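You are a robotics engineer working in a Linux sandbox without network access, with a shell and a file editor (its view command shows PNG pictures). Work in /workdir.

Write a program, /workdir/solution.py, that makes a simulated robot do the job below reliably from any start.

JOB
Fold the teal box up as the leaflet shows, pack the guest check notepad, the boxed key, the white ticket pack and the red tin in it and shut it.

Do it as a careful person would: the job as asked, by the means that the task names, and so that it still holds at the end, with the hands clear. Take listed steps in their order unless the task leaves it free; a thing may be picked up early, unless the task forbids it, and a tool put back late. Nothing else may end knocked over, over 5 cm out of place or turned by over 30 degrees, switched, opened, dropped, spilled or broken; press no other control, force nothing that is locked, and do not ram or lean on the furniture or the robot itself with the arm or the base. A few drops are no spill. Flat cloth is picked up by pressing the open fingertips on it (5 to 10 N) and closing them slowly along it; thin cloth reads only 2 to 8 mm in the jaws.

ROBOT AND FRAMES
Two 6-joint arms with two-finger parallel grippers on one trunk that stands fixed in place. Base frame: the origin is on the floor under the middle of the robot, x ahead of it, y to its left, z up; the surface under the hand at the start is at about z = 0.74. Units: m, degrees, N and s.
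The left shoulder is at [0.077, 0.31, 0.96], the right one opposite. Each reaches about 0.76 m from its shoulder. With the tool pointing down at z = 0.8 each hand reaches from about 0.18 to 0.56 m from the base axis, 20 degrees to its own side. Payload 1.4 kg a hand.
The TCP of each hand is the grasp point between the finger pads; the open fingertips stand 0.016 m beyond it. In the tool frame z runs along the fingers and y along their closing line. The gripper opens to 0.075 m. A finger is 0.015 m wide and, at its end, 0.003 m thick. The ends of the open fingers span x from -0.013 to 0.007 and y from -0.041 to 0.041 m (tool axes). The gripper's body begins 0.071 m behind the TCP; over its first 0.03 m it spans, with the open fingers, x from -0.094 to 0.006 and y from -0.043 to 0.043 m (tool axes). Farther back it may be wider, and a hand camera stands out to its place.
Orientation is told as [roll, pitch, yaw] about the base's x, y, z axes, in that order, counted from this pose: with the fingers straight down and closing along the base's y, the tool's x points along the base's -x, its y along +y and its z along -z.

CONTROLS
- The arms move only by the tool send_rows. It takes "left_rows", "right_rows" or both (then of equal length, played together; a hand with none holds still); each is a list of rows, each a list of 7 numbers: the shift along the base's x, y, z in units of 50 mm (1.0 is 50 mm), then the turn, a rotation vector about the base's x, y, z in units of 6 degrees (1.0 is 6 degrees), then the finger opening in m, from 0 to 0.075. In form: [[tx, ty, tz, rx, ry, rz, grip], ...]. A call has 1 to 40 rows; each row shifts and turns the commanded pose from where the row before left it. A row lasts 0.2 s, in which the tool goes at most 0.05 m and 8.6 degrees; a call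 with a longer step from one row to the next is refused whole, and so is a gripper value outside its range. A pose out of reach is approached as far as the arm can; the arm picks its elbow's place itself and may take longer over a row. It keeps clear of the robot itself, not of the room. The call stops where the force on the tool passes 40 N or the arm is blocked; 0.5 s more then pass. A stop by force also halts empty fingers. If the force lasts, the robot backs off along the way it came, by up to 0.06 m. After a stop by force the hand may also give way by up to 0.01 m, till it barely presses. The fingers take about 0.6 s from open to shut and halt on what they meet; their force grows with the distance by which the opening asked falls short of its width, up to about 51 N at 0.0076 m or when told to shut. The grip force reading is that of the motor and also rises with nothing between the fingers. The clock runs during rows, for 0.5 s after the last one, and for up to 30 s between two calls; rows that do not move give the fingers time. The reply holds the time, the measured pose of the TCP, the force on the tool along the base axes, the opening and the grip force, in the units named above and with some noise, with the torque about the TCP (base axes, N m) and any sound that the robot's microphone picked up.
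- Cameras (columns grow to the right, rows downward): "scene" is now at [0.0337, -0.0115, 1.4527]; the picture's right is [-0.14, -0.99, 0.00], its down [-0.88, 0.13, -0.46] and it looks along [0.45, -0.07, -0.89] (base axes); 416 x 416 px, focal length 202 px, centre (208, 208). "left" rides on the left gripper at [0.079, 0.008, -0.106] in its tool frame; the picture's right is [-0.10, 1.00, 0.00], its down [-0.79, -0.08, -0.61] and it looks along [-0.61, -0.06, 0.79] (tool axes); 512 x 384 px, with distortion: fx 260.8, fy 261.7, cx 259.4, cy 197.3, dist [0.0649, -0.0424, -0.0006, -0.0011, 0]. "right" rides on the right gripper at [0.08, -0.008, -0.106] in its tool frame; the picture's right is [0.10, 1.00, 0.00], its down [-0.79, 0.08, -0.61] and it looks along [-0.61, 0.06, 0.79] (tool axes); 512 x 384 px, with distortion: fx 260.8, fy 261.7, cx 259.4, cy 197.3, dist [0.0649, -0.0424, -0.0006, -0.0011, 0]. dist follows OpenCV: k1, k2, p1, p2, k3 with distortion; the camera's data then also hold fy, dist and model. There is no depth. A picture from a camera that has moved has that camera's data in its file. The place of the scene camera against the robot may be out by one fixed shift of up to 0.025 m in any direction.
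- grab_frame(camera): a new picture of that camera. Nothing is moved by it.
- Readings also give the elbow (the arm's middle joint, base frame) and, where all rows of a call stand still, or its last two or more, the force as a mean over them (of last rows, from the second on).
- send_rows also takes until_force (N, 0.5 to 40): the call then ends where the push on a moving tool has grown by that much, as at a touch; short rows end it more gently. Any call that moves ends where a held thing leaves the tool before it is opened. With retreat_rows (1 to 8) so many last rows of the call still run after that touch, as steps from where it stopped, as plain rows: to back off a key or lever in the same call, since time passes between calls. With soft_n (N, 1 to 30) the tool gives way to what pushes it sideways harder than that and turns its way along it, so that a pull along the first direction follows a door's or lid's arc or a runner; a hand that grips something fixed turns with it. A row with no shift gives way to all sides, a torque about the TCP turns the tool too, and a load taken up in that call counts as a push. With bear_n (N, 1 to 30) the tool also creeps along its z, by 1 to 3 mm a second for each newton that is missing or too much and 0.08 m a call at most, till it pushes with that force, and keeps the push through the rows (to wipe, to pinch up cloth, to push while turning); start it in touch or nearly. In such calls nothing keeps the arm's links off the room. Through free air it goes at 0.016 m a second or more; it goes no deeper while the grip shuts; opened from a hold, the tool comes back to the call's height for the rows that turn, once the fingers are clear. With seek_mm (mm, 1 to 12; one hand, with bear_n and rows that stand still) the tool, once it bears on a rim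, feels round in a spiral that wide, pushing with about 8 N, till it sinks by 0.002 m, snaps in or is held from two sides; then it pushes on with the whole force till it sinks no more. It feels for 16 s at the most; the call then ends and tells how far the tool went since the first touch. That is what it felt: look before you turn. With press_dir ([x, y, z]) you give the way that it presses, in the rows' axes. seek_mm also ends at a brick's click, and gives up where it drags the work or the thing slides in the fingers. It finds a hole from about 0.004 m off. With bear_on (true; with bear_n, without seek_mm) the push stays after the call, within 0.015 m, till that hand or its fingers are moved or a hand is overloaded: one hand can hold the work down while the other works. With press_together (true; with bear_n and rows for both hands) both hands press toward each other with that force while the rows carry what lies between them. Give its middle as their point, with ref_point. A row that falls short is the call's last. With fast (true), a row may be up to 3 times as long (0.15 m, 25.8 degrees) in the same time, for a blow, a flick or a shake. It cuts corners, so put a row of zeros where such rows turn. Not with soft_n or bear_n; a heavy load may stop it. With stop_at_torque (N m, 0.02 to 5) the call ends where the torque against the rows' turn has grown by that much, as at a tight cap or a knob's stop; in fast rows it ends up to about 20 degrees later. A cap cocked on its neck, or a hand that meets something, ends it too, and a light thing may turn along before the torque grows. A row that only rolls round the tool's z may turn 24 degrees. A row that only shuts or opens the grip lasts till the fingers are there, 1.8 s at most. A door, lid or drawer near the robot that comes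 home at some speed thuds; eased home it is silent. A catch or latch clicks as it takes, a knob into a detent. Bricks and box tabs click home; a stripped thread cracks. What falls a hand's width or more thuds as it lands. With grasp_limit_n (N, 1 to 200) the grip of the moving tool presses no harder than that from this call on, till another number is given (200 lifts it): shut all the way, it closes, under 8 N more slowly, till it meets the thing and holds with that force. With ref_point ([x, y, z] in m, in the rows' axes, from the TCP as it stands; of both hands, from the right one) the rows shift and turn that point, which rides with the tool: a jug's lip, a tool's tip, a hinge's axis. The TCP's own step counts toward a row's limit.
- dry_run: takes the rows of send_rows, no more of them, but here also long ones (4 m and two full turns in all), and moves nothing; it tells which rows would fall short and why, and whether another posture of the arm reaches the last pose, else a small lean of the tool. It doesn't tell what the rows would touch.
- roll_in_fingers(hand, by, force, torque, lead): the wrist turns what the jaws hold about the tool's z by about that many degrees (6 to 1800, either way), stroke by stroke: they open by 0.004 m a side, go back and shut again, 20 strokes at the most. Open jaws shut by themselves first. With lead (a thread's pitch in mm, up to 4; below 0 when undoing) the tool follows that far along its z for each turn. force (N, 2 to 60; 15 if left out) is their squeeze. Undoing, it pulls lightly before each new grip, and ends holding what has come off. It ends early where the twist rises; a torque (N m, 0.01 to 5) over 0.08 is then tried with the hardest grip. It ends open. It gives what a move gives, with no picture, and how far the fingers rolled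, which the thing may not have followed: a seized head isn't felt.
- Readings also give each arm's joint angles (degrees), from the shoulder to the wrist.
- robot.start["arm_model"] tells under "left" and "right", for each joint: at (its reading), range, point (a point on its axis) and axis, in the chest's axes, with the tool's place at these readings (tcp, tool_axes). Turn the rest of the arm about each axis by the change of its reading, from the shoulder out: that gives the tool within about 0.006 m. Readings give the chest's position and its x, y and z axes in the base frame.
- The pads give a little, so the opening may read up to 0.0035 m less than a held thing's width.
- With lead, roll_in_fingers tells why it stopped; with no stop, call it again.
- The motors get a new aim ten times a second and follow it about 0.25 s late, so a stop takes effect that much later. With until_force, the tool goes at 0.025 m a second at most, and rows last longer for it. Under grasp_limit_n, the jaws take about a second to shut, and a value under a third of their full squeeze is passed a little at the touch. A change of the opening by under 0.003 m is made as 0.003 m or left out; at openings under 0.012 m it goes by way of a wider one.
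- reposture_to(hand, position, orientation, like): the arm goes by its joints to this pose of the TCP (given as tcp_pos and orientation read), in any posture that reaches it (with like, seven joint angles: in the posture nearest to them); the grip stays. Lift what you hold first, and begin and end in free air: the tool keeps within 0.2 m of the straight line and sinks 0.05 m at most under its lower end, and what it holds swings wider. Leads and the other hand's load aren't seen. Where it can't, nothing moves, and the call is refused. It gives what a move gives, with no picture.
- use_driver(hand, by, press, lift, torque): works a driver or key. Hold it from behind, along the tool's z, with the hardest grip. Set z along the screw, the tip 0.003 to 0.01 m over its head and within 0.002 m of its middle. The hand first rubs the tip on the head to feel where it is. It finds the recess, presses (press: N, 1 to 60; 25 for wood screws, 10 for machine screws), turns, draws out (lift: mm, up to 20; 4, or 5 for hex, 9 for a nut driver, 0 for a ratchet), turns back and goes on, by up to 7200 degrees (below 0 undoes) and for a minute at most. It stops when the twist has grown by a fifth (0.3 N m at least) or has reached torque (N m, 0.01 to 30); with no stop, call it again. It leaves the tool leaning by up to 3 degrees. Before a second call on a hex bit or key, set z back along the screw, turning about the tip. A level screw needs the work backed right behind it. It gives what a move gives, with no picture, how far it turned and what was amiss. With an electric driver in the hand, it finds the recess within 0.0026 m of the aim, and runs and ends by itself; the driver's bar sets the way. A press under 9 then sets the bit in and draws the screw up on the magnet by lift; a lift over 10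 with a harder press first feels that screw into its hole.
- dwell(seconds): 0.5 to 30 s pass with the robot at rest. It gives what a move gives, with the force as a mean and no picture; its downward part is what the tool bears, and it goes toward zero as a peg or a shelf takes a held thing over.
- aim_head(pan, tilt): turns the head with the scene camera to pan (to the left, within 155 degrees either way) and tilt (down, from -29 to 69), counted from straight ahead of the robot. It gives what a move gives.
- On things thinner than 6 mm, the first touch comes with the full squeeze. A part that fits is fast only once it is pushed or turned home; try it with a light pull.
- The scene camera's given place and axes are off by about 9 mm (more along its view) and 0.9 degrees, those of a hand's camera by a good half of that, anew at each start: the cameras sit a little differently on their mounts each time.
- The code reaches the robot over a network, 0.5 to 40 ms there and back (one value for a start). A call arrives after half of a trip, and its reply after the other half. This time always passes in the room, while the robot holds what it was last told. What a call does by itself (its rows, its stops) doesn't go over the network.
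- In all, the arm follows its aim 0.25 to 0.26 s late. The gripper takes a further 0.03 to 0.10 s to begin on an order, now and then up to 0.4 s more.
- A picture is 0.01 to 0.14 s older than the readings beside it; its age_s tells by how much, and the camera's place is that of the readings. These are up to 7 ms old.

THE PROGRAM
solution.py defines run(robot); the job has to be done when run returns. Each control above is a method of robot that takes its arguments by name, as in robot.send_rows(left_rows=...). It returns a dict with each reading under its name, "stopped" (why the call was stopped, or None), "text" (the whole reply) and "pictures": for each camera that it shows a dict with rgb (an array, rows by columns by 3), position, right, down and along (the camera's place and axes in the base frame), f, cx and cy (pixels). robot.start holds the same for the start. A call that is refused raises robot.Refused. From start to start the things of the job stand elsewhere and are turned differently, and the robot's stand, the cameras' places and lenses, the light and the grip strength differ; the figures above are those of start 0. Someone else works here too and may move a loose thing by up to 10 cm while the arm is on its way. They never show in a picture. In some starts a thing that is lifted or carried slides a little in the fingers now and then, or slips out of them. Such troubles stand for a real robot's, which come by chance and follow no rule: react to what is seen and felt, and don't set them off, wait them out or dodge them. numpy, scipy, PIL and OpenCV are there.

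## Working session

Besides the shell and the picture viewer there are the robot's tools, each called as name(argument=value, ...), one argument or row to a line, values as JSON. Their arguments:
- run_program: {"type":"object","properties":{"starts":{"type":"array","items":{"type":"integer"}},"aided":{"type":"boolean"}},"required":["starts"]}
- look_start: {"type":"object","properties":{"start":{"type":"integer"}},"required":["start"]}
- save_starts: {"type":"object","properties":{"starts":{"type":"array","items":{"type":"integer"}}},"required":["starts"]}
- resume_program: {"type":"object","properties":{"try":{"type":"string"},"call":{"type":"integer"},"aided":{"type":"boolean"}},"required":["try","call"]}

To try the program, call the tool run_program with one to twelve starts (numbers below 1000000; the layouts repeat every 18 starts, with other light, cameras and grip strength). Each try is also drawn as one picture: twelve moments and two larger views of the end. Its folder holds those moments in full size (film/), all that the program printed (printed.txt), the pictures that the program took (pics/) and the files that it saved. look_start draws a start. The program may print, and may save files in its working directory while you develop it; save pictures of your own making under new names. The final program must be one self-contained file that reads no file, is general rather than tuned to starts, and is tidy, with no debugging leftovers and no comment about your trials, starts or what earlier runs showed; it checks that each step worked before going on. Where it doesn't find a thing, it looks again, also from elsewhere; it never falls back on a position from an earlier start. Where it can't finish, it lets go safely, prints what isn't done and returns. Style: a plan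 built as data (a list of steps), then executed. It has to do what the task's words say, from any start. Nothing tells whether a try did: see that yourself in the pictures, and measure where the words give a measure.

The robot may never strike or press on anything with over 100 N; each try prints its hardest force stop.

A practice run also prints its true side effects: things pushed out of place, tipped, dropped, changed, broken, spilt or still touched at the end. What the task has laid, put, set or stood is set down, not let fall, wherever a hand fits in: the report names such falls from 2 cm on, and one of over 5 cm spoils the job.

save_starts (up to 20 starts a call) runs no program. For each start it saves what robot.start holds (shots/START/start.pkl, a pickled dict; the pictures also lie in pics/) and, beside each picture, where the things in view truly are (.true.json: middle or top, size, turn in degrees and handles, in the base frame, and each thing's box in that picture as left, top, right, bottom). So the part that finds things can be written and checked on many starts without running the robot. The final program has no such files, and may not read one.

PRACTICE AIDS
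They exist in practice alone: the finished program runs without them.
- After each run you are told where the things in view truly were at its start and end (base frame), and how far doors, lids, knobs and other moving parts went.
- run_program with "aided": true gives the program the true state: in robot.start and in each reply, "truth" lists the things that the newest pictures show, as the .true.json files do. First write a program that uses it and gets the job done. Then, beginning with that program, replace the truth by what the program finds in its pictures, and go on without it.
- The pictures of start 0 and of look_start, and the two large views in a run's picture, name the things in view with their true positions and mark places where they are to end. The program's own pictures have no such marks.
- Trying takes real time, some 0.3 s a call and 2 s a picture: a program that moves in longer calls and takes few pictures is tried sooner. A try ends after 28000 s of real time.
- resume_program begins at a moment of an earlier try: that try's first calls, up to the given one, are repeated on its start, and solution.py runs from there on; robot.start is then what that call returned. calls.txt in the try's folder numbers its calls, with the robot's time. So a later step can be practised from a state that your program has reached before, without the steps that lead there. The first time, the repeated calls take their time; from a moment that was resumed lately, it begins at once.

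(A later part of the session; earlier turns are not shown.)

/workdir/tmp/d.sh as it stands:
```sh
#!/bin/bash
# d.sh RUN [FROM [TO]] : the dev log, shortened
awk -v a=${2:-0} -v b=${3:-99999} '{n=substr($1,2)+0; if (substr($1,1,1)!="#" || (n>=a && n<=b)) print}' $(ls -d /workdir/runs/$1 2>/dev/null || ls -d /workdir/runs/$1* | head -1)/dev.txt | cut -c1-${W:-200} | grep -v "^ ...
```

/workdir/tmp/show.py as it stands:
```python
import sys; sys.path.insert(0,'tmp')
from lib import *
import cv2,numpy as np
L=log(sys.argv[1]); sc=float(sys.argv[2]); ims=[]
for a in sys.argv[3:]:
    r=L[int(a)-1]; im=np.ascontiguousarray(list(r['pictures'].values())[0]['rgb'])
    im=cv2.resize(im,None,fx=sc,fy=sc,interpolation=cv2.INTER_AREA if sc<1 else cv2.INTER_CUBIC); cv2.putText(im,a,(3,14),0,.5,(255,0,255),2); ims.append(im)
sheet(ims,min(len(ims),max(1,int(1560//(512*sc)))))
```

```bash
cd /workdir && cat src/pack.py src/shut.py src/plan.py
```

```text
# Where the things go: two on the floor of the box, the small ones on top of them.
SLOTS = {NOTEPAD: (0, .033, CARD), KEY: (0, -.025, CARD), TICKETS: (0, -.025, CARD + THICK), TIN: (0, .033, CARD + THICK)}


def top_points(name):
    length, width = SIZES[name]
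    return block(np.linspace(-.5, .5, int(length / .01) + 2) * length, np.linspace(-.5, .5, 4) * width, (THICK,))


def inside(box, T):
    x, y, _ = apply(inv(box.T), T[:3, 3])
    return box.angles['front'] > 80 and abs(x) < HX and abs(y) < HY


def stowed(box, name, T):
    """Whether a thing lies in the tray and leaves room for the wings and the flap."""
    x, y, _ = apply(inv(box.T) @ T, top_points(name)).T
    return inside(box, T) and abs(x).max() < .092 and -.061 < y.min() and y.max() < HY + .004


def search(job, name, view, middle, span):
    """The best match for a thing, and its score: on the table near a point, or in the tray once it has been brought there."""
    table, mat, box = job.rig.table, job.mats[view.camera], job.box

    def in_tray(points):
        return (abs(apply(inv(box.T), points)[..., :2]) < (HX - .012, HY - .012)).all(-1) & (box.angles['front'] > 80)

    def off_table(points):
        return 9 * ((table.inset(points) < -.005) | (points[..., 0] > .78) | in_tray(points)) + .4 * table.read(table.clutter, points)

    finds = [find_thing(view, mat, box, name, np.array([*middle[:2], TABLE]), span, off_table)]
    if name in job.brought:
        finds.append(find_thing(view, mat, box, name, box.T[:3, 3] + SLOTS[name][2] * EZ, HX, lambda points: 9 * ~in_tray(points) - .25))
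    note('spot', job, name, view, finds)
    return max(finds, key=lambda find: find[1])


def spot(job, name, hand):
    """Looks for a thing from the hand over it. Notes where it is, and tells whether it was seen."""
    T, score = search(job, name, job.rig.look(hand), job.things[name][:3, 3], .12)
    if score > .7:
        job.things[name] = T
    return score > .7


def overviews(rig):
    """Pictures of the whole table: from the head, then from the hands."""
    for pan, tilt in HEAD_POSES:
        rig.aim_head(pan, tilt)
        yield rig.look('scene')
    for hand, y in (('left', .15), ('right', -.2)):
        for x, lean in ((.36, 0), (.46, 25)):
            rig.travel({hand: frame(leaning(hand, (x, y), lean, 0, 0), (x, y, 1.0))}, grip={hand: OPEN}, rest=2)
            yield rig.look(hand)
        rig.park(hand)


def locate(job, name):
    """Finds a thing anywhere on the table, looking from one place after the other till it is sure."""
    job.rig.park(*HANDS)
    finds = []
    for view in overviews(job.rig):
        finds.append(search(job, name, view, (.48, -.08), .42))
        if finds[-1][1] > 1.05:
            break
    job.rig.park(*HANDS)
    job.rig.aim_head(*HEAD_POSES[0])
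    T, score = max(finds, key=lambda find: find[1])
    if score < .8:
        raise Failed(f'the {name} was not found')
    job.things[name] = T


def grip_ways(name, hand):
    """The ways to take a thing across its width, in its own frame."""
    spare = max(SIZES[name][0] / 2 - .022, 0)
    for slant, along, spin in itertools.product(range(-30, 31, 10), {0, -spare / 2, spare / 2}, range(0, 360, 30 if name == TIN else 180)):
        G = tip_pose(rot(EZ, spin) @ rot(EY, -slant) @ DOWN, [along, 0, .002 + .007 * np.sin(np.radians(abs(slant)))])
        yield Way(slant, hand, [G, shifted(G, .06 * EZ)], abs(slant) / 5 + 200 * abs(along))


def drag_ways(job, name, shift):
    """The ways to hook the shut fingers over a thing's far edge and draw it along."""
    start, points = job.things[name], around(job, name)
    half = SIZES[name][0] / 2 if name == TIN else np.min(np.array(SIZES[name]) / 2 / (abs(unit(shift) @ start[:3, :2]) + 1e-6))
    for hand, beyond, lean, spin in itertools.product(HANDS, (.014, .007, .002), (10, 30, 42, 49, 55), (90, -90, 0)):
        point = start[:3, 3] - unit(shift) * (half + beyond) + (THICK - .6 * beyond) * EZ
        T = tip_pose(leaning(hand, point, lean, 0, spin), point)
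        poses = [T, shifted(T, .04 * EZ), shifted(T, shift + beyond * unit(shift))]
        if job.rig.room(hand, np.array(poses)).min() > 0 and job.rig.table.inset(point) > .01:
            yield Way(shift, hand, poses, lean / 15 - 600 * beyond, clear_of(points, [*poses, shifted(T, shift / 2)], 0))


def around(job, name):
    """Points of the box and of the other things."""
    return np.vstack([rim_points(job.box, above=.008)] + [apply(T, top_points(n)) for n, T in job.things.items() if n != name])


def open_spots(job, name, box_places, margin):
    """Places on the table for a thing that keep off the other things and off the box at all these places."""
    table = job.rig.table
    spots = np.array([level(x, y, yaw) for x in np.arange(table.front + .04, .62, .025)
                      for y in np.arange(-.16, table.left - .03, .025) for yaw in range(0, 360, 30)])
    points = apply_all(spots, top_points(name))
    taken = table.distance([job.box.at(T).corners(n) for T in box_places for n in NAMES] + [footprint(n, T) for n, T in job.things.items() if n != name])
    return spots[(table.read(taken, points).min(1) > margin) & (table.inset(points).min(1) > .015) & (table.clearance(points).min(1) > .02)]


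def off_lid(job, place, way):
    """By how many millimetres more than it must the hand keeps off the raised lid on its way down to a thing."""
    return clear_of(raised_lid(job.box), [shifted(place @ way.poses[0], z * EZ) for z in (0, .03, .06)], OPEN) - 10


def holds(job, name):
    """The ways to take a thing where it lies, each with its merit."""
    start, points = job.things[name], around(job, name)
    for way in (way for hand in HANDS for way in grip_ways(name, hand)):
        merit = job.merit(way, start[None])[0]
        room = min(clear_of(points, start @ way.poses, opening(name)), off_lid(job, start, way)) if merit > -50 else -1
        if room > 0:
            yield way, min(merit, room + 5)


def plan_carry(job, name, goals, worths):
    """The best way to carry a thing to one of the goals, and that goal; or None."""
    points, width, options = around(job, name), SIZES[name][1], []
    for way, first in holds(job, name) if len(goals) else ():
        merits = np.minimum(job.merit(way, goals), first) + worths
        options += [(merits[k], way, goals[k]) for k in np.argsort(-merits)[:6] if merits[k] > -50]
    for merit, way, goal in sorted(options, key=lambda option: -option[0]):
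        if clear_of(points, [shifted(goal @ way.poses[0], z * EZ) for z in (0, .03, .06)], width + .006) > -4 and off_lid(job, goal, way) > 0:
            note('carry', job, name, merit, way, goal)
            return way, goal


def opening(name):
    return min(SIZES[name][1] + .024, OPEN)


def fly(job, hand, T, **options):
    """Takes a hand to a pose, as low as the box lets it."""
    rims = rim_points(job.box)
    track = np.array(job.rig.route(hand, T, TABLE + .07))[:, :2, 3]
    near = np.linalg.norm(rims[:, None, :2] - track, axis=2).min(1) < .13
    job.rig.travel({hand: T}, height=rims[near, 2].max(initial=TABLE + .025) + .05, rest=2, **options)


def approach(job, name, hand, T, gap):
    """Brings the hand over a thing and looks again. Gives how the thing lies against where it was thought to lie, or None
    if it has gone. Where the head has twice seen it and the hand twice has not, the head is believed."""
    rig, before = job.rig, job.things[name]
    rig.park(*(other for other in HANDS if other != hand))
    fly(job, hand, T, grip={hand: gap})
    if not spot(job, name, hand):
        again = np.linalg.norm(job.missed.get(name, np.inf) - before[:3, 3]) < .015
        job.missed[name] = before[:3, 3]
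        return (np.zeros(3), 0) if again else None
    change, job.things[name] = inv(before) @ job.things[name], before
    turn = 0 if name == TIN else (yaw_of(change) + 90) % 180 - 90
    if np.linalg.norm(change[:2, 3]) < .04 and abs(turn) < 15:
        return change[:3, 3], turn


def lower(job, hand, T, beyond):
    job.rig.move({hand: [shifted(T, .015 * EZ)]}, step=.025)
    job.rig.move({hand: [shifted(T, -beyond * EZ)]}, step=.006, rest=2)


def set_down(job, name, way, goal):
    rig, hand = job.rig, way.hand
    fly(job, hand, goal @ way.poses[1])
    if inside(job.box, goal):
        job.brought.add(name)
        slot = inv(job.box.T) @ goal
        job.observe(hand)
        goal = job.box.T @ slot
        if rig.room(hand, goal @ way.poses).min() < 0:
            raise Failed('the box is no longer within reach')
        fly(job, hand, goal @ way.poses[1])
    if rig.gap(hand) < SIZES[name][1] - .006:
        return False
    T = goal @ way.poses[0]
    lower(job, hand, T, .006)
    rig.move({}, grip={hand: min(rig.gap(hand) + .009, OPEN)}, rest=1)
    job.things[name] = goal
    rig.move({hand: [shifted(T, z * EZ) for z in (.02, .09)]}, step=.03, rest=2)
    return spot(job, name, hand)


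def carry(job, name, way, goal):
    """Picks a thing up and sets it down at the goal. Tells whether it is known where the thing lies afterwards."""
    rig, hand, width = job.rig, way.hand, SIZES[name][1]
    seen = approach(job, name, hand, job.things[name] @ way.poses[1], opening(name))
    if seen is None:
        return False
    (shift, turn), ahead = seen, unit(way.poses[0][:3, 0] * (1, 1, 0))
    doubtful = np.clip(np.dot(shift, ahead), *np.array([-.001, .001]) * abs(way.how))
    start = job.things[name] = job.things[name] @ frame(rot(EZ, turn), shift - doubtful * ahead)
    T = start @ way.poses[0]
    rig.move({hand: [shifted(T, .05 * EZ)]})
    lower(job, hand, T, .002)
    rig.move({}, grip={hand: 0}, grasp_limit_n=25, rest=2)
    if abs(rig.gap(hand) - width + .001) > .005:
        rig.move({}, grip={hand: opening(name)}, rest=1)
        return False
    try:
        return set_down(job, name, way, goal)
    except Failed:
        if abs(rig.gap(hand) - width + .001) < .005:
            set_down(job, name, way, start)
        raise


def plan_drag(job, name):
    """The way to draw a thing to where it is best gripped."""
    table, start = job.rig.table, job.things[name]
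    box = table.distance([job.box.corners(n) for n in NAMES])
    taken = np.minimum(box, table.distance([footprint(n, T) for n, T in job.things.items() if n != name]))
    goals = np.array([shifted(start, [*polar(far, bearing), 0]) for far in (.04, .07, .11, .15) for bearing in range(0, 360, 15)])
    swept = np.array([apply_all(start + share * (goals - start), top_points(name)) for share in np.linspace(0, 1, 6)])
    room = np.min([table.read(taken, swept), table.clearance(swept), table.inset(swept) - .01], 0).min(2)
    worths = np.max([job.merit(way, goals) for hand in HANDS for way in grip_ways(name, hand)], 0) + 300 * np.minimum(room[-1], .025)
    worths += 100 * np.minimum(table.read(box, swept[-1]).min(1), .06) - 20 * np.linalg.norm((goals - start)[:, :2, 3], axis=1)
    free = np.flatnonzero((room.min(0) >= np.minimum(room[0], .012)) & (room[-1] > .012))
    ways = []
    for k in free[np.argsort(-worths[free])[:20]]:
        for way in drag_ways(job, name, (goals[k] - start)[:3, 3]):
            way.cost += worths[free].max() - worths[k]
            ways.append(way)
    return job.best(ways, f'the {name}')


def drag(job, name):
    """Draws a thing that no hand can grip to where one can. Each time that it stays behind, the fingers reach farther over it."""
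    rig, start, way = job.rig, job.things[name], plan_drag(job, name)
    hand, ahead = way.hand, unit(way.how)
    seen = approach(job, name, hand, way.poses[1], .03)
    if seen is not None:
        in_vain = sum(np.linalg.norm((before - start)[:3, 3]) < .015 for before in job.dragged)
        job.dragged.append(start)
        T = shifted(way.poses[0], start[:3, :3] @ seen[0] / 2 - min(.005 * in_vain, .02) * ahead)
        rig.move({hand: [shifted(T, .02 * EZ)]}, grip={hand: 0}, grasp_limit_n=25, rest=1)
        rig.make_up(hand, shifted(T, .02 * EZ))
        rig.move({hand: [shifted(rig.target(hand), -.024 * EZ)]}, step=.006, rest=2)
        path = [loaded(hand, P, 2 * ahead - 5 * EZ) for P in np.linspace(T, shifted(way.poses[2], .01 * ahead), 6)]
        if rig.move({hand: path[:1]}, step=.008, rest=1):
            rig.move({hand: path[1:]}, step=.007, rest=2)
        rig.move({hand: [shifted(rig.pose(hand), z * EZ - .004 * ahead) for z in (.005, .07)]})
    return False


def shift_thing(job, name, plan):
    """Carries a thing as planned, or with no plan draws it nearer; then makes sure where it is."""
    if not (carry(job, name, *plan) if plan else drag(job, name)):
        locate(job, name)
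        job.observe()


def clear_away(job, box_places):
    """Sets aside the things that lie on the box or too near it at any of these places."""
    table = job.rig.table
    swept = table.distance([job.box.at(T).corners(n) for T in box_places for n in NAMES])

    def in_the_way(name):
        return name in job.loose_things() and table.read(swept, apply(job.things[name], top_points(name))).min() < .004

    def aside(name):
        spots = open_spots(job, name, [job.box.T, *box_places], .018)
        effort = 10 * np.linalg.norm((spots - job.things[name])[:, :2, 3], axis=1) + 50 * np.maximum(spots[:, 0, 3] - .46, 0)
        return spots, 60 * np.minimum(table.read(swept, spots[:, :3, 3]), .12) - effort

    for name in filter(in_the_way, SLOTS):
        locate(job, name)
        for _ in range(4):
            if in_the_way(name):
                shift_thing(job, name, plan_carry(job, name, *aside(name)))
        job.rig.park(*HANDS)
        job.observe()


def slots(box, name):
    return np.array([box.T @ frame(rot(EZ, turn), SLOTS[name]) for turn in range(0, 360, 30 if name == TIN else 180)])


def pack_ways(box, name):
    return [Way(way, 'right', slot @ way.poses, way.cost) for slot in slots(box, name) for way in grip_ways(name, 'right')]


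def easy_ways(box):
    return [way for way in pack_ways(box, KEY) if way.cost < 3]


def lay_ready(job):
    """Lays the box where it can be both packed and shut."""
    arrange(job, easy_ways(job.box), shut_ways(job.box), brace_ways(job.box), aside=40)


def relay_spots(job, name):
    """Places between the arms, and how well the right hand gets a thing from each of them into the box."""
    spots = open_spots(job, name, [job.box.T], .035)
    spots = spots[spots[:, 1, 3] < .13]
    tall = rim_points(job.box, above=.03)
    apart = np.linalg.norm(spots[:, None, :2, 3] - tall[:, :2], axis=2).min(1)
    onward = np.full(len(spots), -199.0)
    for way in sorted({way.how for way in pack_ways(job.box, name) if job.merit(way)[0] > -5}, key=lambda way: way.cost):
        merits = job.merit(way, spots)
        for k in np.flatnonzero((merits > np.maximum(onward + 2, -50)) & (apart < .14)):
            merits[k] -= 100 * (off_lid(job, spots[k], way) < 8)
        onward = np.where(merits > onward + 2, merits, onward)
    return spots, onward + 100 * np.minimum(apart, .15)


def plan_packing(job, name):
    return plan_carry(job, name, slots(job.box, name), 0) or plan_carry(job, name, *relay_spots(job, name))


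def pack(job, name):
    """Puts a thing in the box, by way of a place between the arms if the hand that reaches it does not reach the box.
    If the box leaves no such place, it is slid aside."""
    job.rig.park(*HANDS)
    job.observe()
    arrange(job, easy_ways(job.box))
    locate(job, name)
    for _ in range(8):
        if stowed(job.box, name, job.things[name]):
            return
        plan = plan_packing(job, name)
        if plan is None and any(holds(job, name)):
            arrange(job, easy_ways(job.box), aside=200)
            plan = plan_packing(job, name)
        shift_thing(job, name, plan)
    raise Failed(f'the {name} did not get into the box')


LID = LID_END - LID_Y
SHUT = {'back': 89, 'lid': 91, 'flap': 88}
HALF, TUCKED = 57, 117
PUSHED = {'back': 88, 'lid': HALF}

# How the lid may stand once it has been pushed at and let go.
AJAR = {'back': 84, 'lid': 60, 'flap': 53}, {'back': 70, 'lid': 50}, {'back': 53, 'lid': 50}, {'back': 50, 'lid': 30}, {'back': 42, 'lid': 5}


def on_lid(lid, radius, down=0.0, flap=90, back=90):
    """(outward, up) from the front wall's crease: a spot on the lid's outside, or so far down the flap's."""
    way = 180 - back - lid
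    place = np.array([-2 * HY, 0]) + polar(LID_Y - HY, 180 - back) + polar(radius, way)
    return place + (polar(down, way - flap) + polar(CARD / 2, way - flap + 90) if down else polar(CARD / 2, way + 90))


def push_path(s, box, scoop):
    """One finger goes behind the lid's end and pushes it up and over, till the flap nears the front wall."""
    def behind(back, lid, off=0.0):
        lean = np.interp(back + lid, (25, 95, 150), (scoop, 10, 5))
        slope = min(180 - back - lid, 90 + lean)
        return s.pose(lean, on_lid(lid, LID, back=back) - polar(.02, slope) + polar(off, slope + 90), -OPEN / 2)

    start = box.angles['back'], box.angles['lid']
    upright = 88, max(start[1], 8)
    states = np.vstack([np.linspace(start, upright, 5), np.linspace(upright, (90, HALF), 4)[1:]])
    return [behind(*start, .018) @ frame(None, -back * EZ) for back in (.075, 0)] + [behind(*state) for state in states]


def pinching(lid, radius, flap, down):
    """The two fingertips' places: one on the lid, the other on the flap."""
    return np.array([on_lid(lid, radius), on_lid(lid, LID, down, flap)])


def tuck_tips(box, bend=TUCKED):
    """Ways for the fingertips: the outer one bends the flap in, both lead it behind the front wall, and the outer one lets go."""
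    start = on_lid(HALF, .122)
    bending = [(HALF, .122, 10, .036)] * int(box.angles['flap'] < 45) + [(HALF, .119, 45, .036), (HALF, .116, 65, .037), (HALF, .113, 85, .037)]
    bending += [(HALF, .11, 102, .036)] + [(HALF, .108, bend, .035)] * 2
    leading = [(65, .108, bend, .033), (72, .107, bend, .028), (78, .106, bend - 7, .02)]
    return ([np.array([start, start + polar(OPEN, 5)])] + [pinching(*state) for state in bending], [pinching(*state) for state in leading],
            [np.array([on_lid(80, .106), outer]) for outer in ((.003, .068), (.02, .086))])


def shut_ways(box):
    for slant, flip in itertools.product((0, 15, -15, 25, -25, 32), (1, -1)):
        s = Stance(box, 'front', 0, slant, flip)
        tuck = [s.pose(*s.spanning(*tips)[:2]) for way in tuck_tips(box) for tips in way]
        for scoop in (30, 20):
            yield Way((s, scoop), 'right', push_path(s, box, scoop) + tuck, abs(slant) / 5 + (30 - scoop) / 5)


def brace_ways(box):
    """The left hand's fingertips behind the back wall, so that the box cannot give way."""
    for lean, flip in itertools.product((45, 50, 53, 38), (1, -1)):
        point = apply(box.T, [0, HY + .001 + .006 * np.cos(np.radians(lean)), .04])
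        T = tip_pose(box.T[:3, :3] @ rot(EX, -lean) @ axes(-EZ, flip * EY), point)
        poses = [shifted(T, box.T[:3, :3] @ [0, .035, .015]), T]
        yield Way(poses, 'left', poses, abs(lean - 50) / 10 + (flip < 0))


def spread_sides(job):
    """Lets the lid spring back, and draws both side walls outward to make room for its wings."""
    place = job.box.T
    job.expect({'back': 36, 'lid': 12}, *AJAR)
    job.right([shifted(job.rig.pose('right'), .06 * EZ)], step=.01)
    job.rig.park('right')
    job.observe()
    for name in SIDES:
        slide(job, place, [name])


def push_lid(job):
    """Ends with a fingertip on the lid, which stands two thirds shut. Gives the hand's stance."""
    rig = job.rig
    s, scoop = job.choose(shut_ways(job.box), 'the lid')
    rig.travel({'right': push_path(s, job.box, scoop)[0]}, grip={'right': OPEN}, height=TABLE + .25, rest=2)
    job.observe('right')
    if job.box.angles['lid'] < 10:
        job.box = gauged(job.views, job.box, 'back', np.arange(10, 56, 2), -3)
    s.anchor(job.box)
    path, before = push_path(s, job.box, scoop), {name: job.box.angles[name] for name in PUSHED}
    job.expect(PUSHED, before, *AJAR[2:])
    job.right(path, step=.015, rest=2)
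    trace(job, s, 'pushed', True)
    if rig.pose('right')[2, 3] > path[-1][2, 3] + .012:
        spread_sides(job)
        raise Failed('a wing caught on a side wall')
    job.observe('right')
    job.expect({}, before, *AJAR)
    if job.box.angles['back'] < 75:
        raise Failed('the lid did not come up with the finger')
    s.anchor(job.box)
    return s


def follow(job, s, way, lag):
    """Takes the fingertips along a way, making up for what the flap's spring holds the soft arm back. Gives that lag."""
    for a, b in zip(way, way[1:]):
        spans = [s.spanning(*tips) for tips in np.linspace(a, b, 4)[1:]]
        job.right([s.pose(lean, place + lag) for lean, place, _ in spans], [gap for _, _, gap in spans], rest=1, grasp_limit_n=200)
        miss = b[1] - s.tip(job.rig, job.rig.gap('right') / 2)
        trace(job, s, f'tuck {(1000 * miss).round()} {(1000 * lag).round()}', True)
        lag = np.clip(lag + .8 * miss, (-.016, -.006), .004)
    return lag


def tuck(job, s):
    """Gets the flap behind the front wall. If its edge lands on the wall, it is lifted and bent farther."""
    bending, leading, leaving = tuck_tips(job.box)
    lag = follow(job, s, bending, np.zeros(2))
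    for bend in (TUCKED + 6, TUCKED + 12, None):
        lag = follow(job, s, bending[-1:] + leading, lag)
        if s.tip(job.rig, job.rig.gap('right') / 2)[1] < leading[-1][1, 1] + .007 or not bend:
            break
        last = leading[-1]
        bending, leading, _ = tuck_tips(job.box, bend)
        lag = follow(job, s, [last] + bending[-2:], lag)
    spans = [s.spanning(*tips) for tips in leaving]
    job.right([s.pose(lean, place) for lean, place, _ in spans], [gap for _, _, gap in spans], step=.006, rest=1)
    trace(job, s, 'left', True)


def shut(job):
    """Pushes the lid over, tucks its flap in behind the front wall and lowers it."""
    rig = job.rig
    rig.park(*HANDS)
    job.observe()
    if job.box.angles['lid'] > 82:
        return
    arrange(job, shut_ways(job.box), brace_ways(job.box))
    s = push_lid(job)
    away, behind = job.choose(brace_ways(job.box), 'the back wall')
    rig.travel({'left': away}, grip={'left': .06}, height=TABLE + .08)
    rig.move({'left': [behind]}, step=.015, rest=1)
    job.expect(AJAR[0], *AJAR[1:], {**AJAR[0], 'flap': 25}, SHUT)
    tuck(job, s)
    lowering = [s.pose(12, on_lid(lid, .106), -rig.gap('right') / 2) for lid in (84, 91)]
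    job.right(lowering, step=.005, rest=2)
    rig.call('dwell', seconds=15)
    trace(job, s, 'lowered', True)
    job.right([shifted(lowering[-1], up * EZ) for up in (.01, .09)], step=.01, rest=2)
    rig.move({'left': [away]})
    rig.park('left')
    rig.call('dwell', seconds=10)
    job.observe('right')
    rig.park('right')
    if job.box.angles['lid'] < 82:
        raise Failed('the lid did not stay shut')


def survey(job):
    """Calibrates on the flat box and maps the table."""
    job.box, views = calibrate(job.rig)
    job.mats = {camera: mat_colour(views[camera], job.box) for camera in views}
    job.rig.table = Table(views['scene'][-1], job.mats['scene'], job.box, {})


def find_things(job):
    """Finds the things, and maps the table again without them."""
    rig = job.rig
    for name in SLOTS:
        locate(job, name)
    rig.park(*HANDS)
    rig.aim_head(*HEAD_POSES[0])
    rig.table = Table(rig.look('scene'), job.mats['scene'], job.box, job.things)


def let_go(job):
    """Opens the hands where they are, draws them back from the work and parks them."""
    rig = job.rig
    for hand in ('right', 'left'):
        if rig.pose(hand)[2, 3] < TABLE + .17:
            rig.move({hand: [rig.pose(hand)]}, grip={hand: min(rig.gap(hand) + .02, OPEN)}, rest=2)
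            back = rig.pose(hand) @ frame(None, -.03 * EZ)
            rig.move({hand: [back, shifted(back, .04 * EZ)]}, step=.02)
        try:
            rig.park(hand)
        except Failed:
            rig.call('reposture_to', hand=hand, position=rig.park_pose(hand)[:3, 3].tolist(), orientation=[0, 0, 30 * SIDE[hand]])
            rig.aim[hand] = rig.read_pose(hand)


PLAN = [('find the box', survey, ()),
        ('find the things', find_things, ()),
        ('fold up one side', fold_side, (1,)),
        ('turn the box so that its lid is on the left', turn_lid_left, ()),
        ('fold up the other side', fold_side, (2,)),
        ('loosen the inner wall', loosen_inner_wall, ()),
        ('turn in the ears', fold_ears, ()),
        ('fold up the front wall and roll the inner wall over the ears', fold_front, ()),
        ('fold up the first wing', fold_panel, ('wing-',)),
        ('fold up the second wing', fold_panel, ('wing+',)),
        ('fold up the flap', fold_panel, ('flap',)),
        ('fold up the back wall', fold_back, ()),
        ('lay the box ready', lay_ready, ()),
        *((f'pack the {name}', pack, (name,)) for name in SLOTS),
        ('shut the lid', shut, ())]
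ATTEMPTS = 4


def carry_out(job, step, arguments):
    """Does a step. After a failure the hands let go, the box is looked at anew and the step is tried again."""
    for attempt in range(ATTEMPTS):
        try:
            if attempt:
                let_go(job)
            if attempt and job.mats:
                job.observe()
            return step(job, *arguments)
        except (Failed, ValueError) as failure:
            note('failed', job, failure)
            if attempt == ATTEMPTS - 1:
                raise
            print(f'Trying again: {failure}.')


def run(robot):
    job = Job(robot)
    for k, (_, step, arguments) in enumerate(PLAN):
        try:
            carry_out(job, step, arguments)
        except Exception as failure:
            print(f'Stopped: {failure}. Not done: ' + '; '.join(what for what, _, _ in PLAN[k:]) + '.')
            with contextlib.suppress(Failed):
                let_go(job)
            return
    print('The box is folded, packed and shut.')
```

```bash
cd /workdir && W=170 tmp/d.sh 089_start1023 545 600; echo; W=170 tmp/d.sh 089_start1023 55 100; echo;  W=170 tmp/d.sh 089_start1021 130 185
```

```text
#554   spot guest check notepad left (0.442,0.118,60) 1.59 
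#554  carry guest check notepad right 20 cost 4.0 room 99 merit -6.7 (0.442,0.118,60) -> (0.396,-0.263,29)
#557   spot guest check notepad right (0.440,0.121,60) 1.42 
#564   see right (0.411,-0.288,29) shares [0.38]  
#564   see right (0.411,-0.288,29) shares [0.38]  
#564   see right (0.412,-0.288,29) shares [0.38]  
#570   spot guest check notepad right (0.438,0.124,60) 1.48 (0.411,-0.356,-8) 0.25 
#570 FAILED the box does not look as it should
#574   see (0.413,-0.292,30) shares [0.57]  
#575   see (0.412,-0.291,30) shares [0.57]  
#576   spot guest check notepad scene (0.445,0.121,60) 1.53 (0.375,-0.384,128) 0.01 
#576  carry guest check notepad right 30 cost 9.2 room 99 merit 1.3 (0.445,0.121,60) -> (0.396,-0.263,30)
#578   spot guest check notepad right (0.438,0.123,60) 1.24 (0.411,-0.353,-8) 0.25 
#585   see right (0.411,-0.288,29) shares [0.42]  
#585   see right (0.411,-0.288,29) shares [0.42]  
#585   see right (0.412,-0.289,29) shares [0.43]  
#591   spot guest check notepad right (0.391,-0.228,104) 0.28 (0.391,-0.260,30) 0.99 
#591 STEP 14 pack the boxed key t=990
#593   see (0.413,-0.291,30) shares [0.55]  
#594   spot boxed key scene (0.309,0.129,62) 1.54 
#594  carry boxed key right 10 cost 2.0 room 99 merit 8.7 (0.309,0.129,62) -> (0.426,-0.313,30)
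#596   spot boxed key right (0.309,0.130,62) 1.48 

#56   see (0.384,-0.187,-18) shares [0.88]  
#56  choose the side+ right side+ along 0.000 slant 0 flip -1 cost 0.0 room 30 merit 12.0
#59   see right (0.385,-0.187,-19) shares [0.81]  
#62    side+ planted [-15   0  60  -2] lean -1.6 gap 74.8 0.0 F [ 2  1 15] 0.24 
#68    side+ pry [-7  1 16 14] lean 28.2 gap 26.7 0.0 F [ 0  1 11] -0.08 
#69  choose the side+ right side+ along 0.000 slant 0 flip -1 cost 0.0 room 30 merit 12.0
#72   see right (0.389,-0.188,-18) shares [0.81, 0.81, 0.81, 0.74] [192, 192, 192, 134] side+:0>9
#75    side+ planted [-14   0  61  -2] lean -1.7 gap 74.8 0.0 F [ 1  1 16] 0.20 
#77   ! stop ['pry', 'take_panel', 'fold_panel'] stopped in row 2 (right hand): the force on the tool passed its limit at 40 N (the readings are from after the []
#78    side+ pry [-11   3  53   5] lean 1.4 gap 64.0 0.0 F [-1  0  0] -0.00 
#79  choose the side+ right side+ along 0.000 slant 0 flip -1 cost 0.0 room 30 merit 12.0
#82   see right (0.387,-0.188,-19) shares [0.82, 0.82, 0.82, 0.74] [187, 187, 187, 127] side+:9>13
#85    side+ planted [-15   0  60  -2] lean -1.6 gap 74.8 0.1 F [-2  0 13] -0.15 
#91    side+ pry [-6  1 39 26] lean 29.7 gap 51.3 10.4 F [ 1  0 14] 0.32 
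#92  choose the side+ right side+ along 0.000 slant 0 flip -1 cost 0.0 room 30 merit 12.0
#95   see right (0.383,-0.184,-19) shares [0.79, 0.79] [187, 188] side+:13>16

#131   see right (0.413,-0.360,14) shares [0.85]  
#131  arrange fold_panel (0.413,-0.360,14) worth 12.0 best 12.0 (0.415,-0.360,15) gain -0.0
#131  choose the side- right side- along -0.020 slant 0 flip -1 cost 0.6 room 30 merit 9.6
#134   see right (0.413,-0.361,14) shares [0.86]  
#137    side- planted [-13   1  62   0] lean -0.8 gap 74.6 0.0 F [-2  0 18] -0.23 
#142    side- pry [-5  1 28 14] lean 22.0 gap 35.9 0.1 F [-2  1 17] 0.25 
#143  choose the side- right side- along -0.020 slant 0 flip -1 cost 0.6 room 30 merit 9.5
#146   see right (0.409,-0.363,14) shares [0.84, 0.84, 0.83, 0.79] [224, 220, 218, 207] side-:0>6
#149    side- planted [-13   1  62   0] lean -0.8 gap 74.5 0.1 F [-2  0 16] -0.23 
#155    side- pry [-1  1 43 27] lean 30.0 gap 51.5 11.3 F [ 2  1 16] 0.37 
#156  choose the side- right side- along -0.020 slant 0 flip -1 cost 0.6 room 30 merit 7.0
#159   see right (0.409,-0.363,15) shares [0.85, 0.85] [222, 222] side-:13>13
#163   ! stop ['climb', 'take_panel', 'fold_panel'] stopped in row 3 (right hand): the force on the tool passed its limit at 40 N (the readings are from after the []
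#167    side- climbed [-10  46  -9  45] lean -2.7 gap 1.0 49.4 F [0 1 9] 0.13 
#169    side- held [-28  38 -27  39] lean 31.1 gap 1.0 49.7 F [0 1 6] -0.08 
#172  choose the side- right side- along -0.020 slant 0 flip -1 cost 0.6 room 30 merit 7.8
#175   see right (0.417,-0.358,15) shares [0.83]  
#179    side- pinned [-38   0  26   3] lean 2.4 gap 64.0 0.1 F [-1  1 17] 0.53 
```

```bash
cd /workdir && cat src/rig.py; cat src/dev.py | head -120
```

```text
class Failed(Exception):
    """A step that did not come off."""


class Rig:
    """The two arms and the cameras. Its poses are real ones: the motors' readings put right by the calibration."""

    def __init__(self, robot):
        self.robot = robot
        self.reply = robot.start
        self.table, self.head, self.clicks = None, None, 0
        self.forget_calibration()
        self.aim = {h: self.read_pose(h) for h in HANDS}
        self.grip = {h: float(np.clip(self.gap(h), 0, OPEN)) for h in HANDS}

    def forget_calibration(self):
        self.offsets = {h: np.zeros(6) for h in HANDS}
        self.bases = {h: np.eye(4) for h in HANDS}
        self.mounts = {camera: np.eye(4) for camera in (*HANDS, 'scene')}

    def call(self, control, **arguments):
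        try:
            self.reply = {**self.reply, 'stopped': None, 'heard': '', **getattr(self.robot, control)(**arguments)}
        except self.robot.Refused as refusal:
            raise Failed(f'{control} was refused: {refusal}') from None
        self.clicks += str(self.reply['heard']).count('click')
        return self.reply

    def gap(self, hand):
        return self.reply[hand + '_finger_gap']

    def force(self, hand):
        return np.array(self.reply[hand + '_contact_force'])

    def torque(self, hand):
        return np.array(self.reply[hand + '_wrist_torque'])

    def read_pose(self, hand):
        R = Rot.from_euler('xyz', self.reply[hand + '_orientation'], degrees=True).as_matrix()
        return frame(R @ DOWN, self.reply[hand + '_tcp_pos'])

    def to_real(self, hand, T):
        q = inverse(hand, T)
        return self.bases[hand] @ forward(hand, q + sag(q) + self.offsets[hand])

    def motor_angles(self, hand, poses, reach=np.inf):
        q = inverse(hand, inv(self.bases[hand]) @ poses, reach) - self.offsets[hand]
        return q - sag(q)

    def to_motor(self, hand, T):
        """The pose to ask the motors for, held within their range."""
        return forward(hand, np.clip(self.motor_angles(hand, T, REACH), *(Q_RANGE + (1, -1)).T))

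    def pose(self, hand):
        return self.to_real(hand, self.read_pose(hand))

    def target(self, hand):
        return self.to_real(hand, self.aim[hand])

    def joints(self, hand):
        return inverse(hand, self.pose(hand))

    def room(self, hand, poses, spare=0.0):
        """By how many degrees poses keep within the arm's range, or by how many millimetres off what stands on the table."""
        room = joint_room(hand, self.motor_angles(hand, poses), spare)
        if self.table is None:
            return room
        return np.minimum(room, 1000 * self.table.clearance(apply_all(poses, HAND_OUTLINE)).min(-1))

    def rows_to(self, stations, step, turn):
        """Cuts the way from the hands' aims through the stations into pieces of one row each."""
        last, rows = {h: self.aim[h] for h in stations[0]}, []
        for station in stations:
            length = max(max(np.linalg.norm(T[:3, 3] - last[h][:3, 3]) / step, np.linalg.norm(turn_between(last[h], T)) / turn)
                         for h, (T, _) in station.items())
            pieces = max(int(np.ceil(length - 1e-6)), 1)
            rows += [{h: (blend(last[h], T, (k + 1) / pieces), gap) for h, (T, gap) in station.items()} for k in range(pieces)]
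            last = {h: T for h, (T, _) in station.items()}
        return rows

    def send(self, rows, options):
        """Plays rows. Gives how many of them were begun."""
        arguments = {}
        for h in rows[0]:
            poses = [self.aim[h]] + [row[h][0] for row in rows]
            arguments[h + '_rows'] = [np.r_[(B - A)[:3, 3] / .05, turn_between(A, B) / 6, row[h][1]].tolist()
                                      for A, B, row in zip(poses, poses[1:], rows)]
        reply = self.call('send_rows', **arguments, **options)
        short = [h for h in rows[0] if f'{h} hand out of reach' in reply['text']]
        cause = reply['stopped'] or (reply['text'].partition('out of reach')[2] if short else '')
        done = min(int(re.search(r'row (\d+)|$', cause)[1] or len(rows)), len(rows))
        for h, (T, gap) in rows[done - 1].items():
            self.aim[h], self.grip[h] = T, gap
        if reply['stopped']:
            self.aim = {h: self.read_pose(h) for h in HANDS}
        for h in rows[0] if reply['stopped'] else short:
            self.take_up(h, self.read_pose(h))
        self.reply['stopped'] = reply['stopped']
        return done

    def take_up(self, hand, T):
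        """Rows only tell changes, and after a stop it is not known what they start from: this sets the hand's aim outright."""
        self.aim[hand] = T
        with contextlib.suppress(Failed):
            self.call('reposture_to', hand=hand, position=T[:3, 3].tolist(), like=self.reply[hand + '_joint angles'],
                      orientation=Rot.from_matrix(T[:3, :3] @ DOWN).as_euler('xyz', degrees=True).tolist())

    def move(self, paths, grip=None, step=0.04, turn=7.0, rest=0, **options):
        """Takes the hands through lists of poses, in step with each other. Tells whether they got to the end.

        A hand's grip is one opening, or one for each of its poses."""
        hands, count = {*paths, *(grip or {})}, max(map(len, paths.values()), default=1)
        ways = {h: [self.to_motor(h, T) for T in paths.get(h, ())] or [self.aim[h]] for h in HANDS}
        gaps = {h: np.broadcast_to({**self.grip, **(grip or {})}[h], count) for h in HANDS}
        stations = [{h: (ways[h][min(i, len(ways[h]) - 1)], float(gaps[h][i])) for h in HANDS} for i in range(count)]
        rows = self.rows_to(stations + stations[-1:] * rest, step, turn)
        while rows:
            done = self.send([{h: row[h] for h in hands} for row in rows[:40]], options)
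            stopped = self.reply['stopped']
            if stopped and 'left the tool' not in stopped:
                return False
            if stopped:
                hands, done = HANDS, min(done, len(rows) - 1)
            rows = rows[done:] and self.rows_to(rows[done:], step, turn)
        return True

    def make_up(self, hand, T):
        """Makes up for what the soft arm has stayed short of a pose, along the table."""
        for _ in range(2):
            miss = (T - self.pose(hand))[:3, 3] * (1, 1, 0)
            if np.linalg.norm(miss) > .002:
                self.move({hand: [shifted(self.target(hand), np.clip(.8 * miss, -.012, .012))]}, rest=1)

    def route(self, hand, T, height):
        """A way through free air: ease off whatever the hand presses on, straight up to a height, over by the joints, straight down."""
        pressing = np.linalg.norm((self.target(hand) - self.pose(hand))[:3, 3]) > .015
        start = self.pose(hand) if pressing else self.target(hand)
        height = min(height, max(start[2, 3], T[2, 3])) if np.linalg.norm((T - start)[:2, 3]) < .04 else height
        up, down = ([shifted(end, EZ * rise) for rise in np.linspace(0, most, int(np.ceil(most / .045)) + 1)]
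                    for end in (start, T) for most in [max(height - end[2, 3], 0)])
        a, b = (np.clip(inverse(hand, way[-1], REACH), *Q_RANGE.T) for way in (up, down))
        count = int(max(np.abs(b - a).max() / 7, np.linalg.norm(down[-1][:3, 3] - up[-1][:3, 3]) / .035)) + 1
        s = np.linspace(0, 1, count + 1)[1:, None]

        def over(reach_first):
            share = s + reach_first * s * (1 - s) * (-1, 1, 1, 1, -1, -1)
            return [shifted(P, EZ * max(height - P[2, 3], 0)) for q in a + (b - a) * share for P in [forward(hand, q)]]

        best = max(map(over, (0, 1, -1)), key=lambda way: self.room(hand, np.array(way[:-1])).min(initial=20) if count > 1 else 0)
        return [start] * 3 * int(pressing) + up[1:] + best[:-1] + down[::-1]

    def travel(self, targets, height=TABLE + .13, **options):
        if not self.move({h: self.route(h, T, height) for h, T in targets.items()}, step=.048, turn=8.4, **options):
            raise Failed(f"an arm was stopped on its way: {self.reply['stopped']}")
        if any(np.linalg.norm((T - self.pose(h))[:3, 3]) > .04 for h, T in targets.items()):
            raise Failed('an arm did not get where it was sent')

    def park_pose(self, hand):
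        return frame(rot(EZ, 30 * SIDE[hand]) @ DOWN, [.24, .45 * SIDE[hand], 1.0])

    def park(self, *hands):
        away = [h for h in hands if np.linalg.norm((self.target(h) - self.park_pose(h))[:3, 3]) > .03]
        if away:
            self.travel({h: self.park_pose(h) for h in away}, height=TABLE + .19)

    def aim_head(self, pan, tilt):
        if self.head != (pan, tilt):
            self.call('aim_head', pan=pan, tilt=tilt)
            self.head = (pan, tilt)

    def look(self, camera):
        view = View(self.call('grab_frame', camera=camera)['pictures'][camera])
        view.camera, view.told = camera, view.T
        view.tool = self.read_pose(camera) if camera in HANDS else None
        view.T = self.camera_pose(view)
        view.free &= 1 - view.covered([BEAM], 3)
        for hand in HANDS:
            parts = arm_parts(hand, self.joints(hand), self.gap(hand))
            view.free &= 1 - view.covered(parts[:FINGER_PARTS + 1] if hand == camera else parts, 4 if camera == 'scene' else 7)
        return view

    def camera_pose(self, view):
        if view.tool is None:
            return view.told @ self.mounts['scene']
        return self.to_real(view.camera, view.tool) @ inv(view.tool) @ view.told @ self.mounts[view.camera]


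import pickle, time, traceback, sys, copy, base64
LOG, TRUE, STATE = [], {}, dict(step=0, shift=np.eye(4), grip={})
OUT = open('dev.txt', 'w')
np.set_printoptions(precision=3, suppress=True, linewidth=200)
TN = {'front': 'front wall', 'top': 'wall top', 'inner': 'inner wall', 'back': 'back wall', 'lid': 'lid', 'flap': 'lid flap'}
for _n, _w in (('-', 'left'), ('+', 'right')):
    TN.update({'side' + _n: _w + ' side', 'wing' + _n: _w + ' lid wing', 'front ear' + _n: _w + ' front ear', 'back ear' + _n: _w + ' back ear'})
_call = Rig.call
LOOKING = True
JOB = None


def say(*a):
    print(f'#{len(LOG)}', *a, file=OUT, flush=True)


def snapshot():
    job = JOB
    if LOG and job:
        rig = job.rig
        LOG[-1]['after'] = dict(bases=dict(rig.bases), offsets=dict(rig.offsets), mounts=dict(rig.mounts), aim=copy.deepcopy(rig.aim), grip={**rig.grip, **STATE['grip']}, true=dict(TRUE),
                                box=job.box and (job.box.T, dict(job.box.angles)), doubts=job.doubts, mats=job.mats, things=dict(job.things), brought=set(job.brought),
                                table=rig.table and dict(vars(rig.table)), head=rig.head, step=STATE['step'], shift=STATE['shift'])


def restore(job, a):
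    rig = job.rig
    rig.offsets, rig.mounts, rig.aim, rig.grip, rig.head = a['offsets'], a['mounts'], dict(a['aim']), dict(a['grip']), a['head']
    rig.bases = a.get('bases', rig.bases)
    job.box, job.doubts, job.mats, job.things = a['box'] and Box(*a['box']), a['doubts'], a['mats'], dict(a['things'])
    job.brought = set(a.get('brought', [n for n in job.things if n not in job.loose_things()]))
    if a['table']:
        rig.table = Table.__new__(Table)
        vars(rig.table).update(a['table'])
        rig.table.cells = grid(frame(None, Table.CORNER), *(np.arange(n) * Table.CELL for n in Table.SHAPE))
    TRUE.update(a['true'])
    STATE.update(step=a['step'], shift=a['shift'])


def _logged(self, control, **kw):
    snapshot()
    try:
        r = _call(self, control, **kw)
    except Failed as e:
        say('  !! refused', str(e)[:250])
        raise
    for h in HANDS:
        if h + '_rows' in kw and control == 'send_rows':
            STATE['grip'][h] = kw[h + '_rows'][-1][6]
    rec = {k: v for k, v in r.items() if k not in ('pictures', 'truth', 'arm_model')}
    if control == 'grab_frame':
        for t in r.get('truth') or []:
            TRUE[t['name']] = t
        rec.update(pictures={kw['camera']: r['pictures'][kw['camera']]}, true=dict(TRUE))
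    f, stack = sys._getframe(1), []
    while f and len(stack) < 8:
        stack.append(f.f_code.co_name)
        f = f.f_back
    rec.update(control=control, args=kw, bases=dict(self.bases), offsets=dict(self.offsets), mounts=dict(self.mounts), stack=stack)
    LOG.append(rec)
    if control == 'send_rows' and (r['stopped'] or 'out of reach' in r['text']):
        say('  ! stop', [s for s in stack if s not in ('send', 'move', 'right')][:3], (r['stopped'] or '')[:110], [l[:150] for l in r['text'].split('\n') if 'reach' in l or 'meet' in l])
    if r.get('heard'):
        say('  heard', r['heard'])
    return r


Rig.call = _logged


def true_box():
    b = TRUE.get('teal box')
    return b and Box(frame(rot(EZ, b['yaw']), [*b['centre'][:2], TABLE]), {n: TRUE.get('teal box ' + t, {}).get('now', 0.0) for n, t in TN.items()})


def true_thing(name):
    t = TRUE.get(name)
    return t and frame(rot(EZ, t['yaw'] + 90 * (t['size'][1] > t['size'][0])), [*t['centre'][:2], t['centre'][2] - THICK / 2])


def where(T):
    return f'({T[0, 3]:.3f},{T[1, 3]:.3f},{yaw_of(T):.0f})'


def told(job, way):
    how = way.how.how if isinstance(way.how, Way) else way.how[0] if isinstance(way.how, tuple) else way.how
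    text = f'{how.name} along {how.along:.3f} slant {how.slant} flip {how.flip}' if isinstance(how, Stance) else how if np.isscalar(how) else ''
    return f'{way.hand} {text} cost {way.cost:.1f} room {min(way.room, 99):.0f}'


def note(kind, job, *a):
    if kind == 'observe':
        cameras, fits, best = a
        box, t, text = fits[best][0], true_box(), ''
        if t:
            e = untwist(inv(STATE['shift'] @ t.T) @ box.T) * [1000, 1000, 1000, 57.3, 57.3, 57.3]
            text = f'err {e[[0, 1, 5]].round().astype(int)} '
        loose = set().union(*job.doubts)
        text += ' '.join(f'{n}:{job.box.angles[n]:.0f}>{box.angles[n]:.0f}' + (f'/{t.angles[n]:.0f}' if t else '') for n in box.angles
                         if n in loose or abs((t or box).angles[n] - job.box.angles[n]) > 7)
        say('  see', *cameras, where(box.T), 'shares', [round(float(s), 2) for _, s in fits], [round(evidence(job.views, b)) for b, _ in fits] if len(fits) > 1 else '', text)
    elif kind == 'choose':
        say(' choose', a[0], a[1] and f'{told(job, a[1])} merit {job.merit(a[1])[0]:.1f}')
    elif kind == 'slide':
        say(' slide', told(job, a[0]), where(job.box.T), '->', where(a[1]))
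    elif kind == 'arrange':
        now, worths, gains, places = a
        if not len(places):
            return say(' arrange: no places')
        say(' arrange', sys._getframe(2).f_code.co_name, where(job.box.T), f'worth {now[0]:.1f} best {worths.max():.1f}', where(places[gains.argmax()]), f'gain {gains.max():.1f}')
    elif kind == 'spot':
        name, view, finds = a
        t = true_thing(name)
        say('  spot', name, view.camera, *(f'{where(T)} {s:.2f}' for T, s in finds), '' if t is None or STATE['shift'] is None else f'true {where(STATE["shift"] @ t)} z {t[2, 3]:.3f}')
    elif kind == 'carry':
        say(' carry', a[0], told(job, a[2]), f'merit {a[1]:.1f}', where(job.things[a[0]]), '->', where(a[3]))
    elif kind == 'nudge':
        say(' nudge', a[0], where(job.box.T))
```

```bash
cd /workdir && python3 tmp/show.py 089_start1023 1.3 563 564 584 585; cat src/cam.py; for r in runs/089_* runs/086_*; do grep -h "see right" $r/dev.txt | awk '{print}' | grep -E "shares \[0\.[34][0-9]?\]" | sed "s|^|$r |"; done
```

```text
class View:
    """A picture with its lens, the place of its camera and the pixels that the arms leave free."""

    def __init__(self, pic):
        self.rgb = np.ascontiguousarray(pic['rgb'])
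        self.f = np.array([pic['f'], pic.get('fy') or pic['f']], float)
        self.c = np.array([pic['cx'], pic['cy']], float) - 0.5
        self.dist = np.zeros(5) if pic.get('dist') is None else np.array(pic['dist'], float)
        R = np.column_stack([pic['right'], pic['down'], pic['along']])
        self.T = frame(Rot.from_matrix(R).as_matrix(), pic['position'])
        self.free = np.zeros(self.rgb.shape[:2], np.uint8)
        self.free[2:-2, 2:-2] = 1
        self.smooth = cv2.GaussianBlur(self.rgb.astype(np.float32), (0, 0), 0.7)
        r, g, b = np.moveaxis(self.smooth, 2, 0)
        washed_out = np.interp(np.minimum(g, b), (232, 252), (1, 1.9)).astype(np.float32)
        self.teal = washed_out * (g + b - 2 * r) / (r + g + b + 20)
        self.light = np.log(g + 10)

    def pixels(self, P):
        """Pixels of points given in the camera's own axes."""
        z = np.maximum(P[..., 2], 1e-3)
        x, y = np.clip(P[..., 0] / z, -30, 30), np.clip(P[..., 1] / z, -30, 30)
        k1, k2, p1, p2, k3 = self.dist
        r2 = np.minimum(x * x + y * y, 2.0)
        g = 1 + r2 * (k1 + r2 * (k2 + r2 * k3))
        u = np.stack([x * g + 2 * p1 * x * y + p2 * (r2 + 2 * x * x), y * g + p1 * (r2 + 2 * y * y) + 2 * p2 * x * y], -1)
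        return np.where(P[..., 2:] > 1e-3, u * self.f + self.c, -1e4)

    def project(self, pts):
        return self.pixels(apply(inv(self.T), pts))

    def covered(self, parts, margin):
        """The pixels that convex bodies cover."""
        mask = np.zeros_like(self.free)
        for part in parts:
            P = apply(inv(self.T), part)
            near, far = P[P[:, 2] <= .02], P[P[:, 2] > .02]
            if len(far):
                cuts = [a + (b - a) * (.02 - a[2]) / (b[2] - a[2]) for a in near for b in far]
                hull = cv2.convexHull(self.pixels(np.vstack([far, *cuts])).astype(np.int32))
                cv2.fillConvexPoly(mask, hull, 1)
                cv2.polylines(mask, [hull], True, 1, 2 * margin)
        return mask


def sample(image, uv):
    uv = uv.astype(np.float32)
    return cv2.remap(image, uv[..., 0], uv[..., 1], cv2.INTER_LINEAR)


def grid(T, xs, ys):
    """Points of a frame's plane: rows along its x, columns along its y."""
    X, Y = np.meshgrid(xs, ys, indexing='ij')
    return apply(T, np.stack([X, Y, 0 * X], -1))
runs/089_start1019 #617   see right (0.414,-0.359,10) shares [0.45]  
runs/089_start1020 #577   see right (0.389,-0.351,20) shares [0.48]  
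runs/089_start1020 #608   see right (0.393,-0.344,24) shares [0.43]  
runs/089_start1023 #564   see right (0.411,-0.288,29) shares [0.38]  
runs/089_start1023 #564   see right (0.411,-0.288,29) shares [0.38]  
runs/089_start1023 #564   see right (0.412,-0.288,29) shares [0.38]  
runs/089_start1023 #585   see right (0.411,-0.288,29) shares [0.42]  
runs/089_start1023 #585   see right (0.411,-0.288,29) shares [0.42]  
runs/089_start1023 #585   see right (0.412,-0.289,29) shares [0.43]  
runs/089_start1023 #603   see right (0.412,-0.288,29) shares [0.47]  
runs/089_start1023 #666   see right (0.413,-0.290,29) shares [0.49]  
runs/089_start1025 #519   see right (0.417,-0.317,23) shares [0.48]  
runs/086_start1010 #707   see right (0.424,-0.357,11) shares [0.48]  
runs/086_start1012 #558   see right (0.428,-0.297,28) shares [0.42]  
runs/086_start1013 #726   see right (0.425,-0.357,19) shares [0.47]  
runs/086_start1014 #659   see right (0.390,-0.350,16) shares [0.45]  
```

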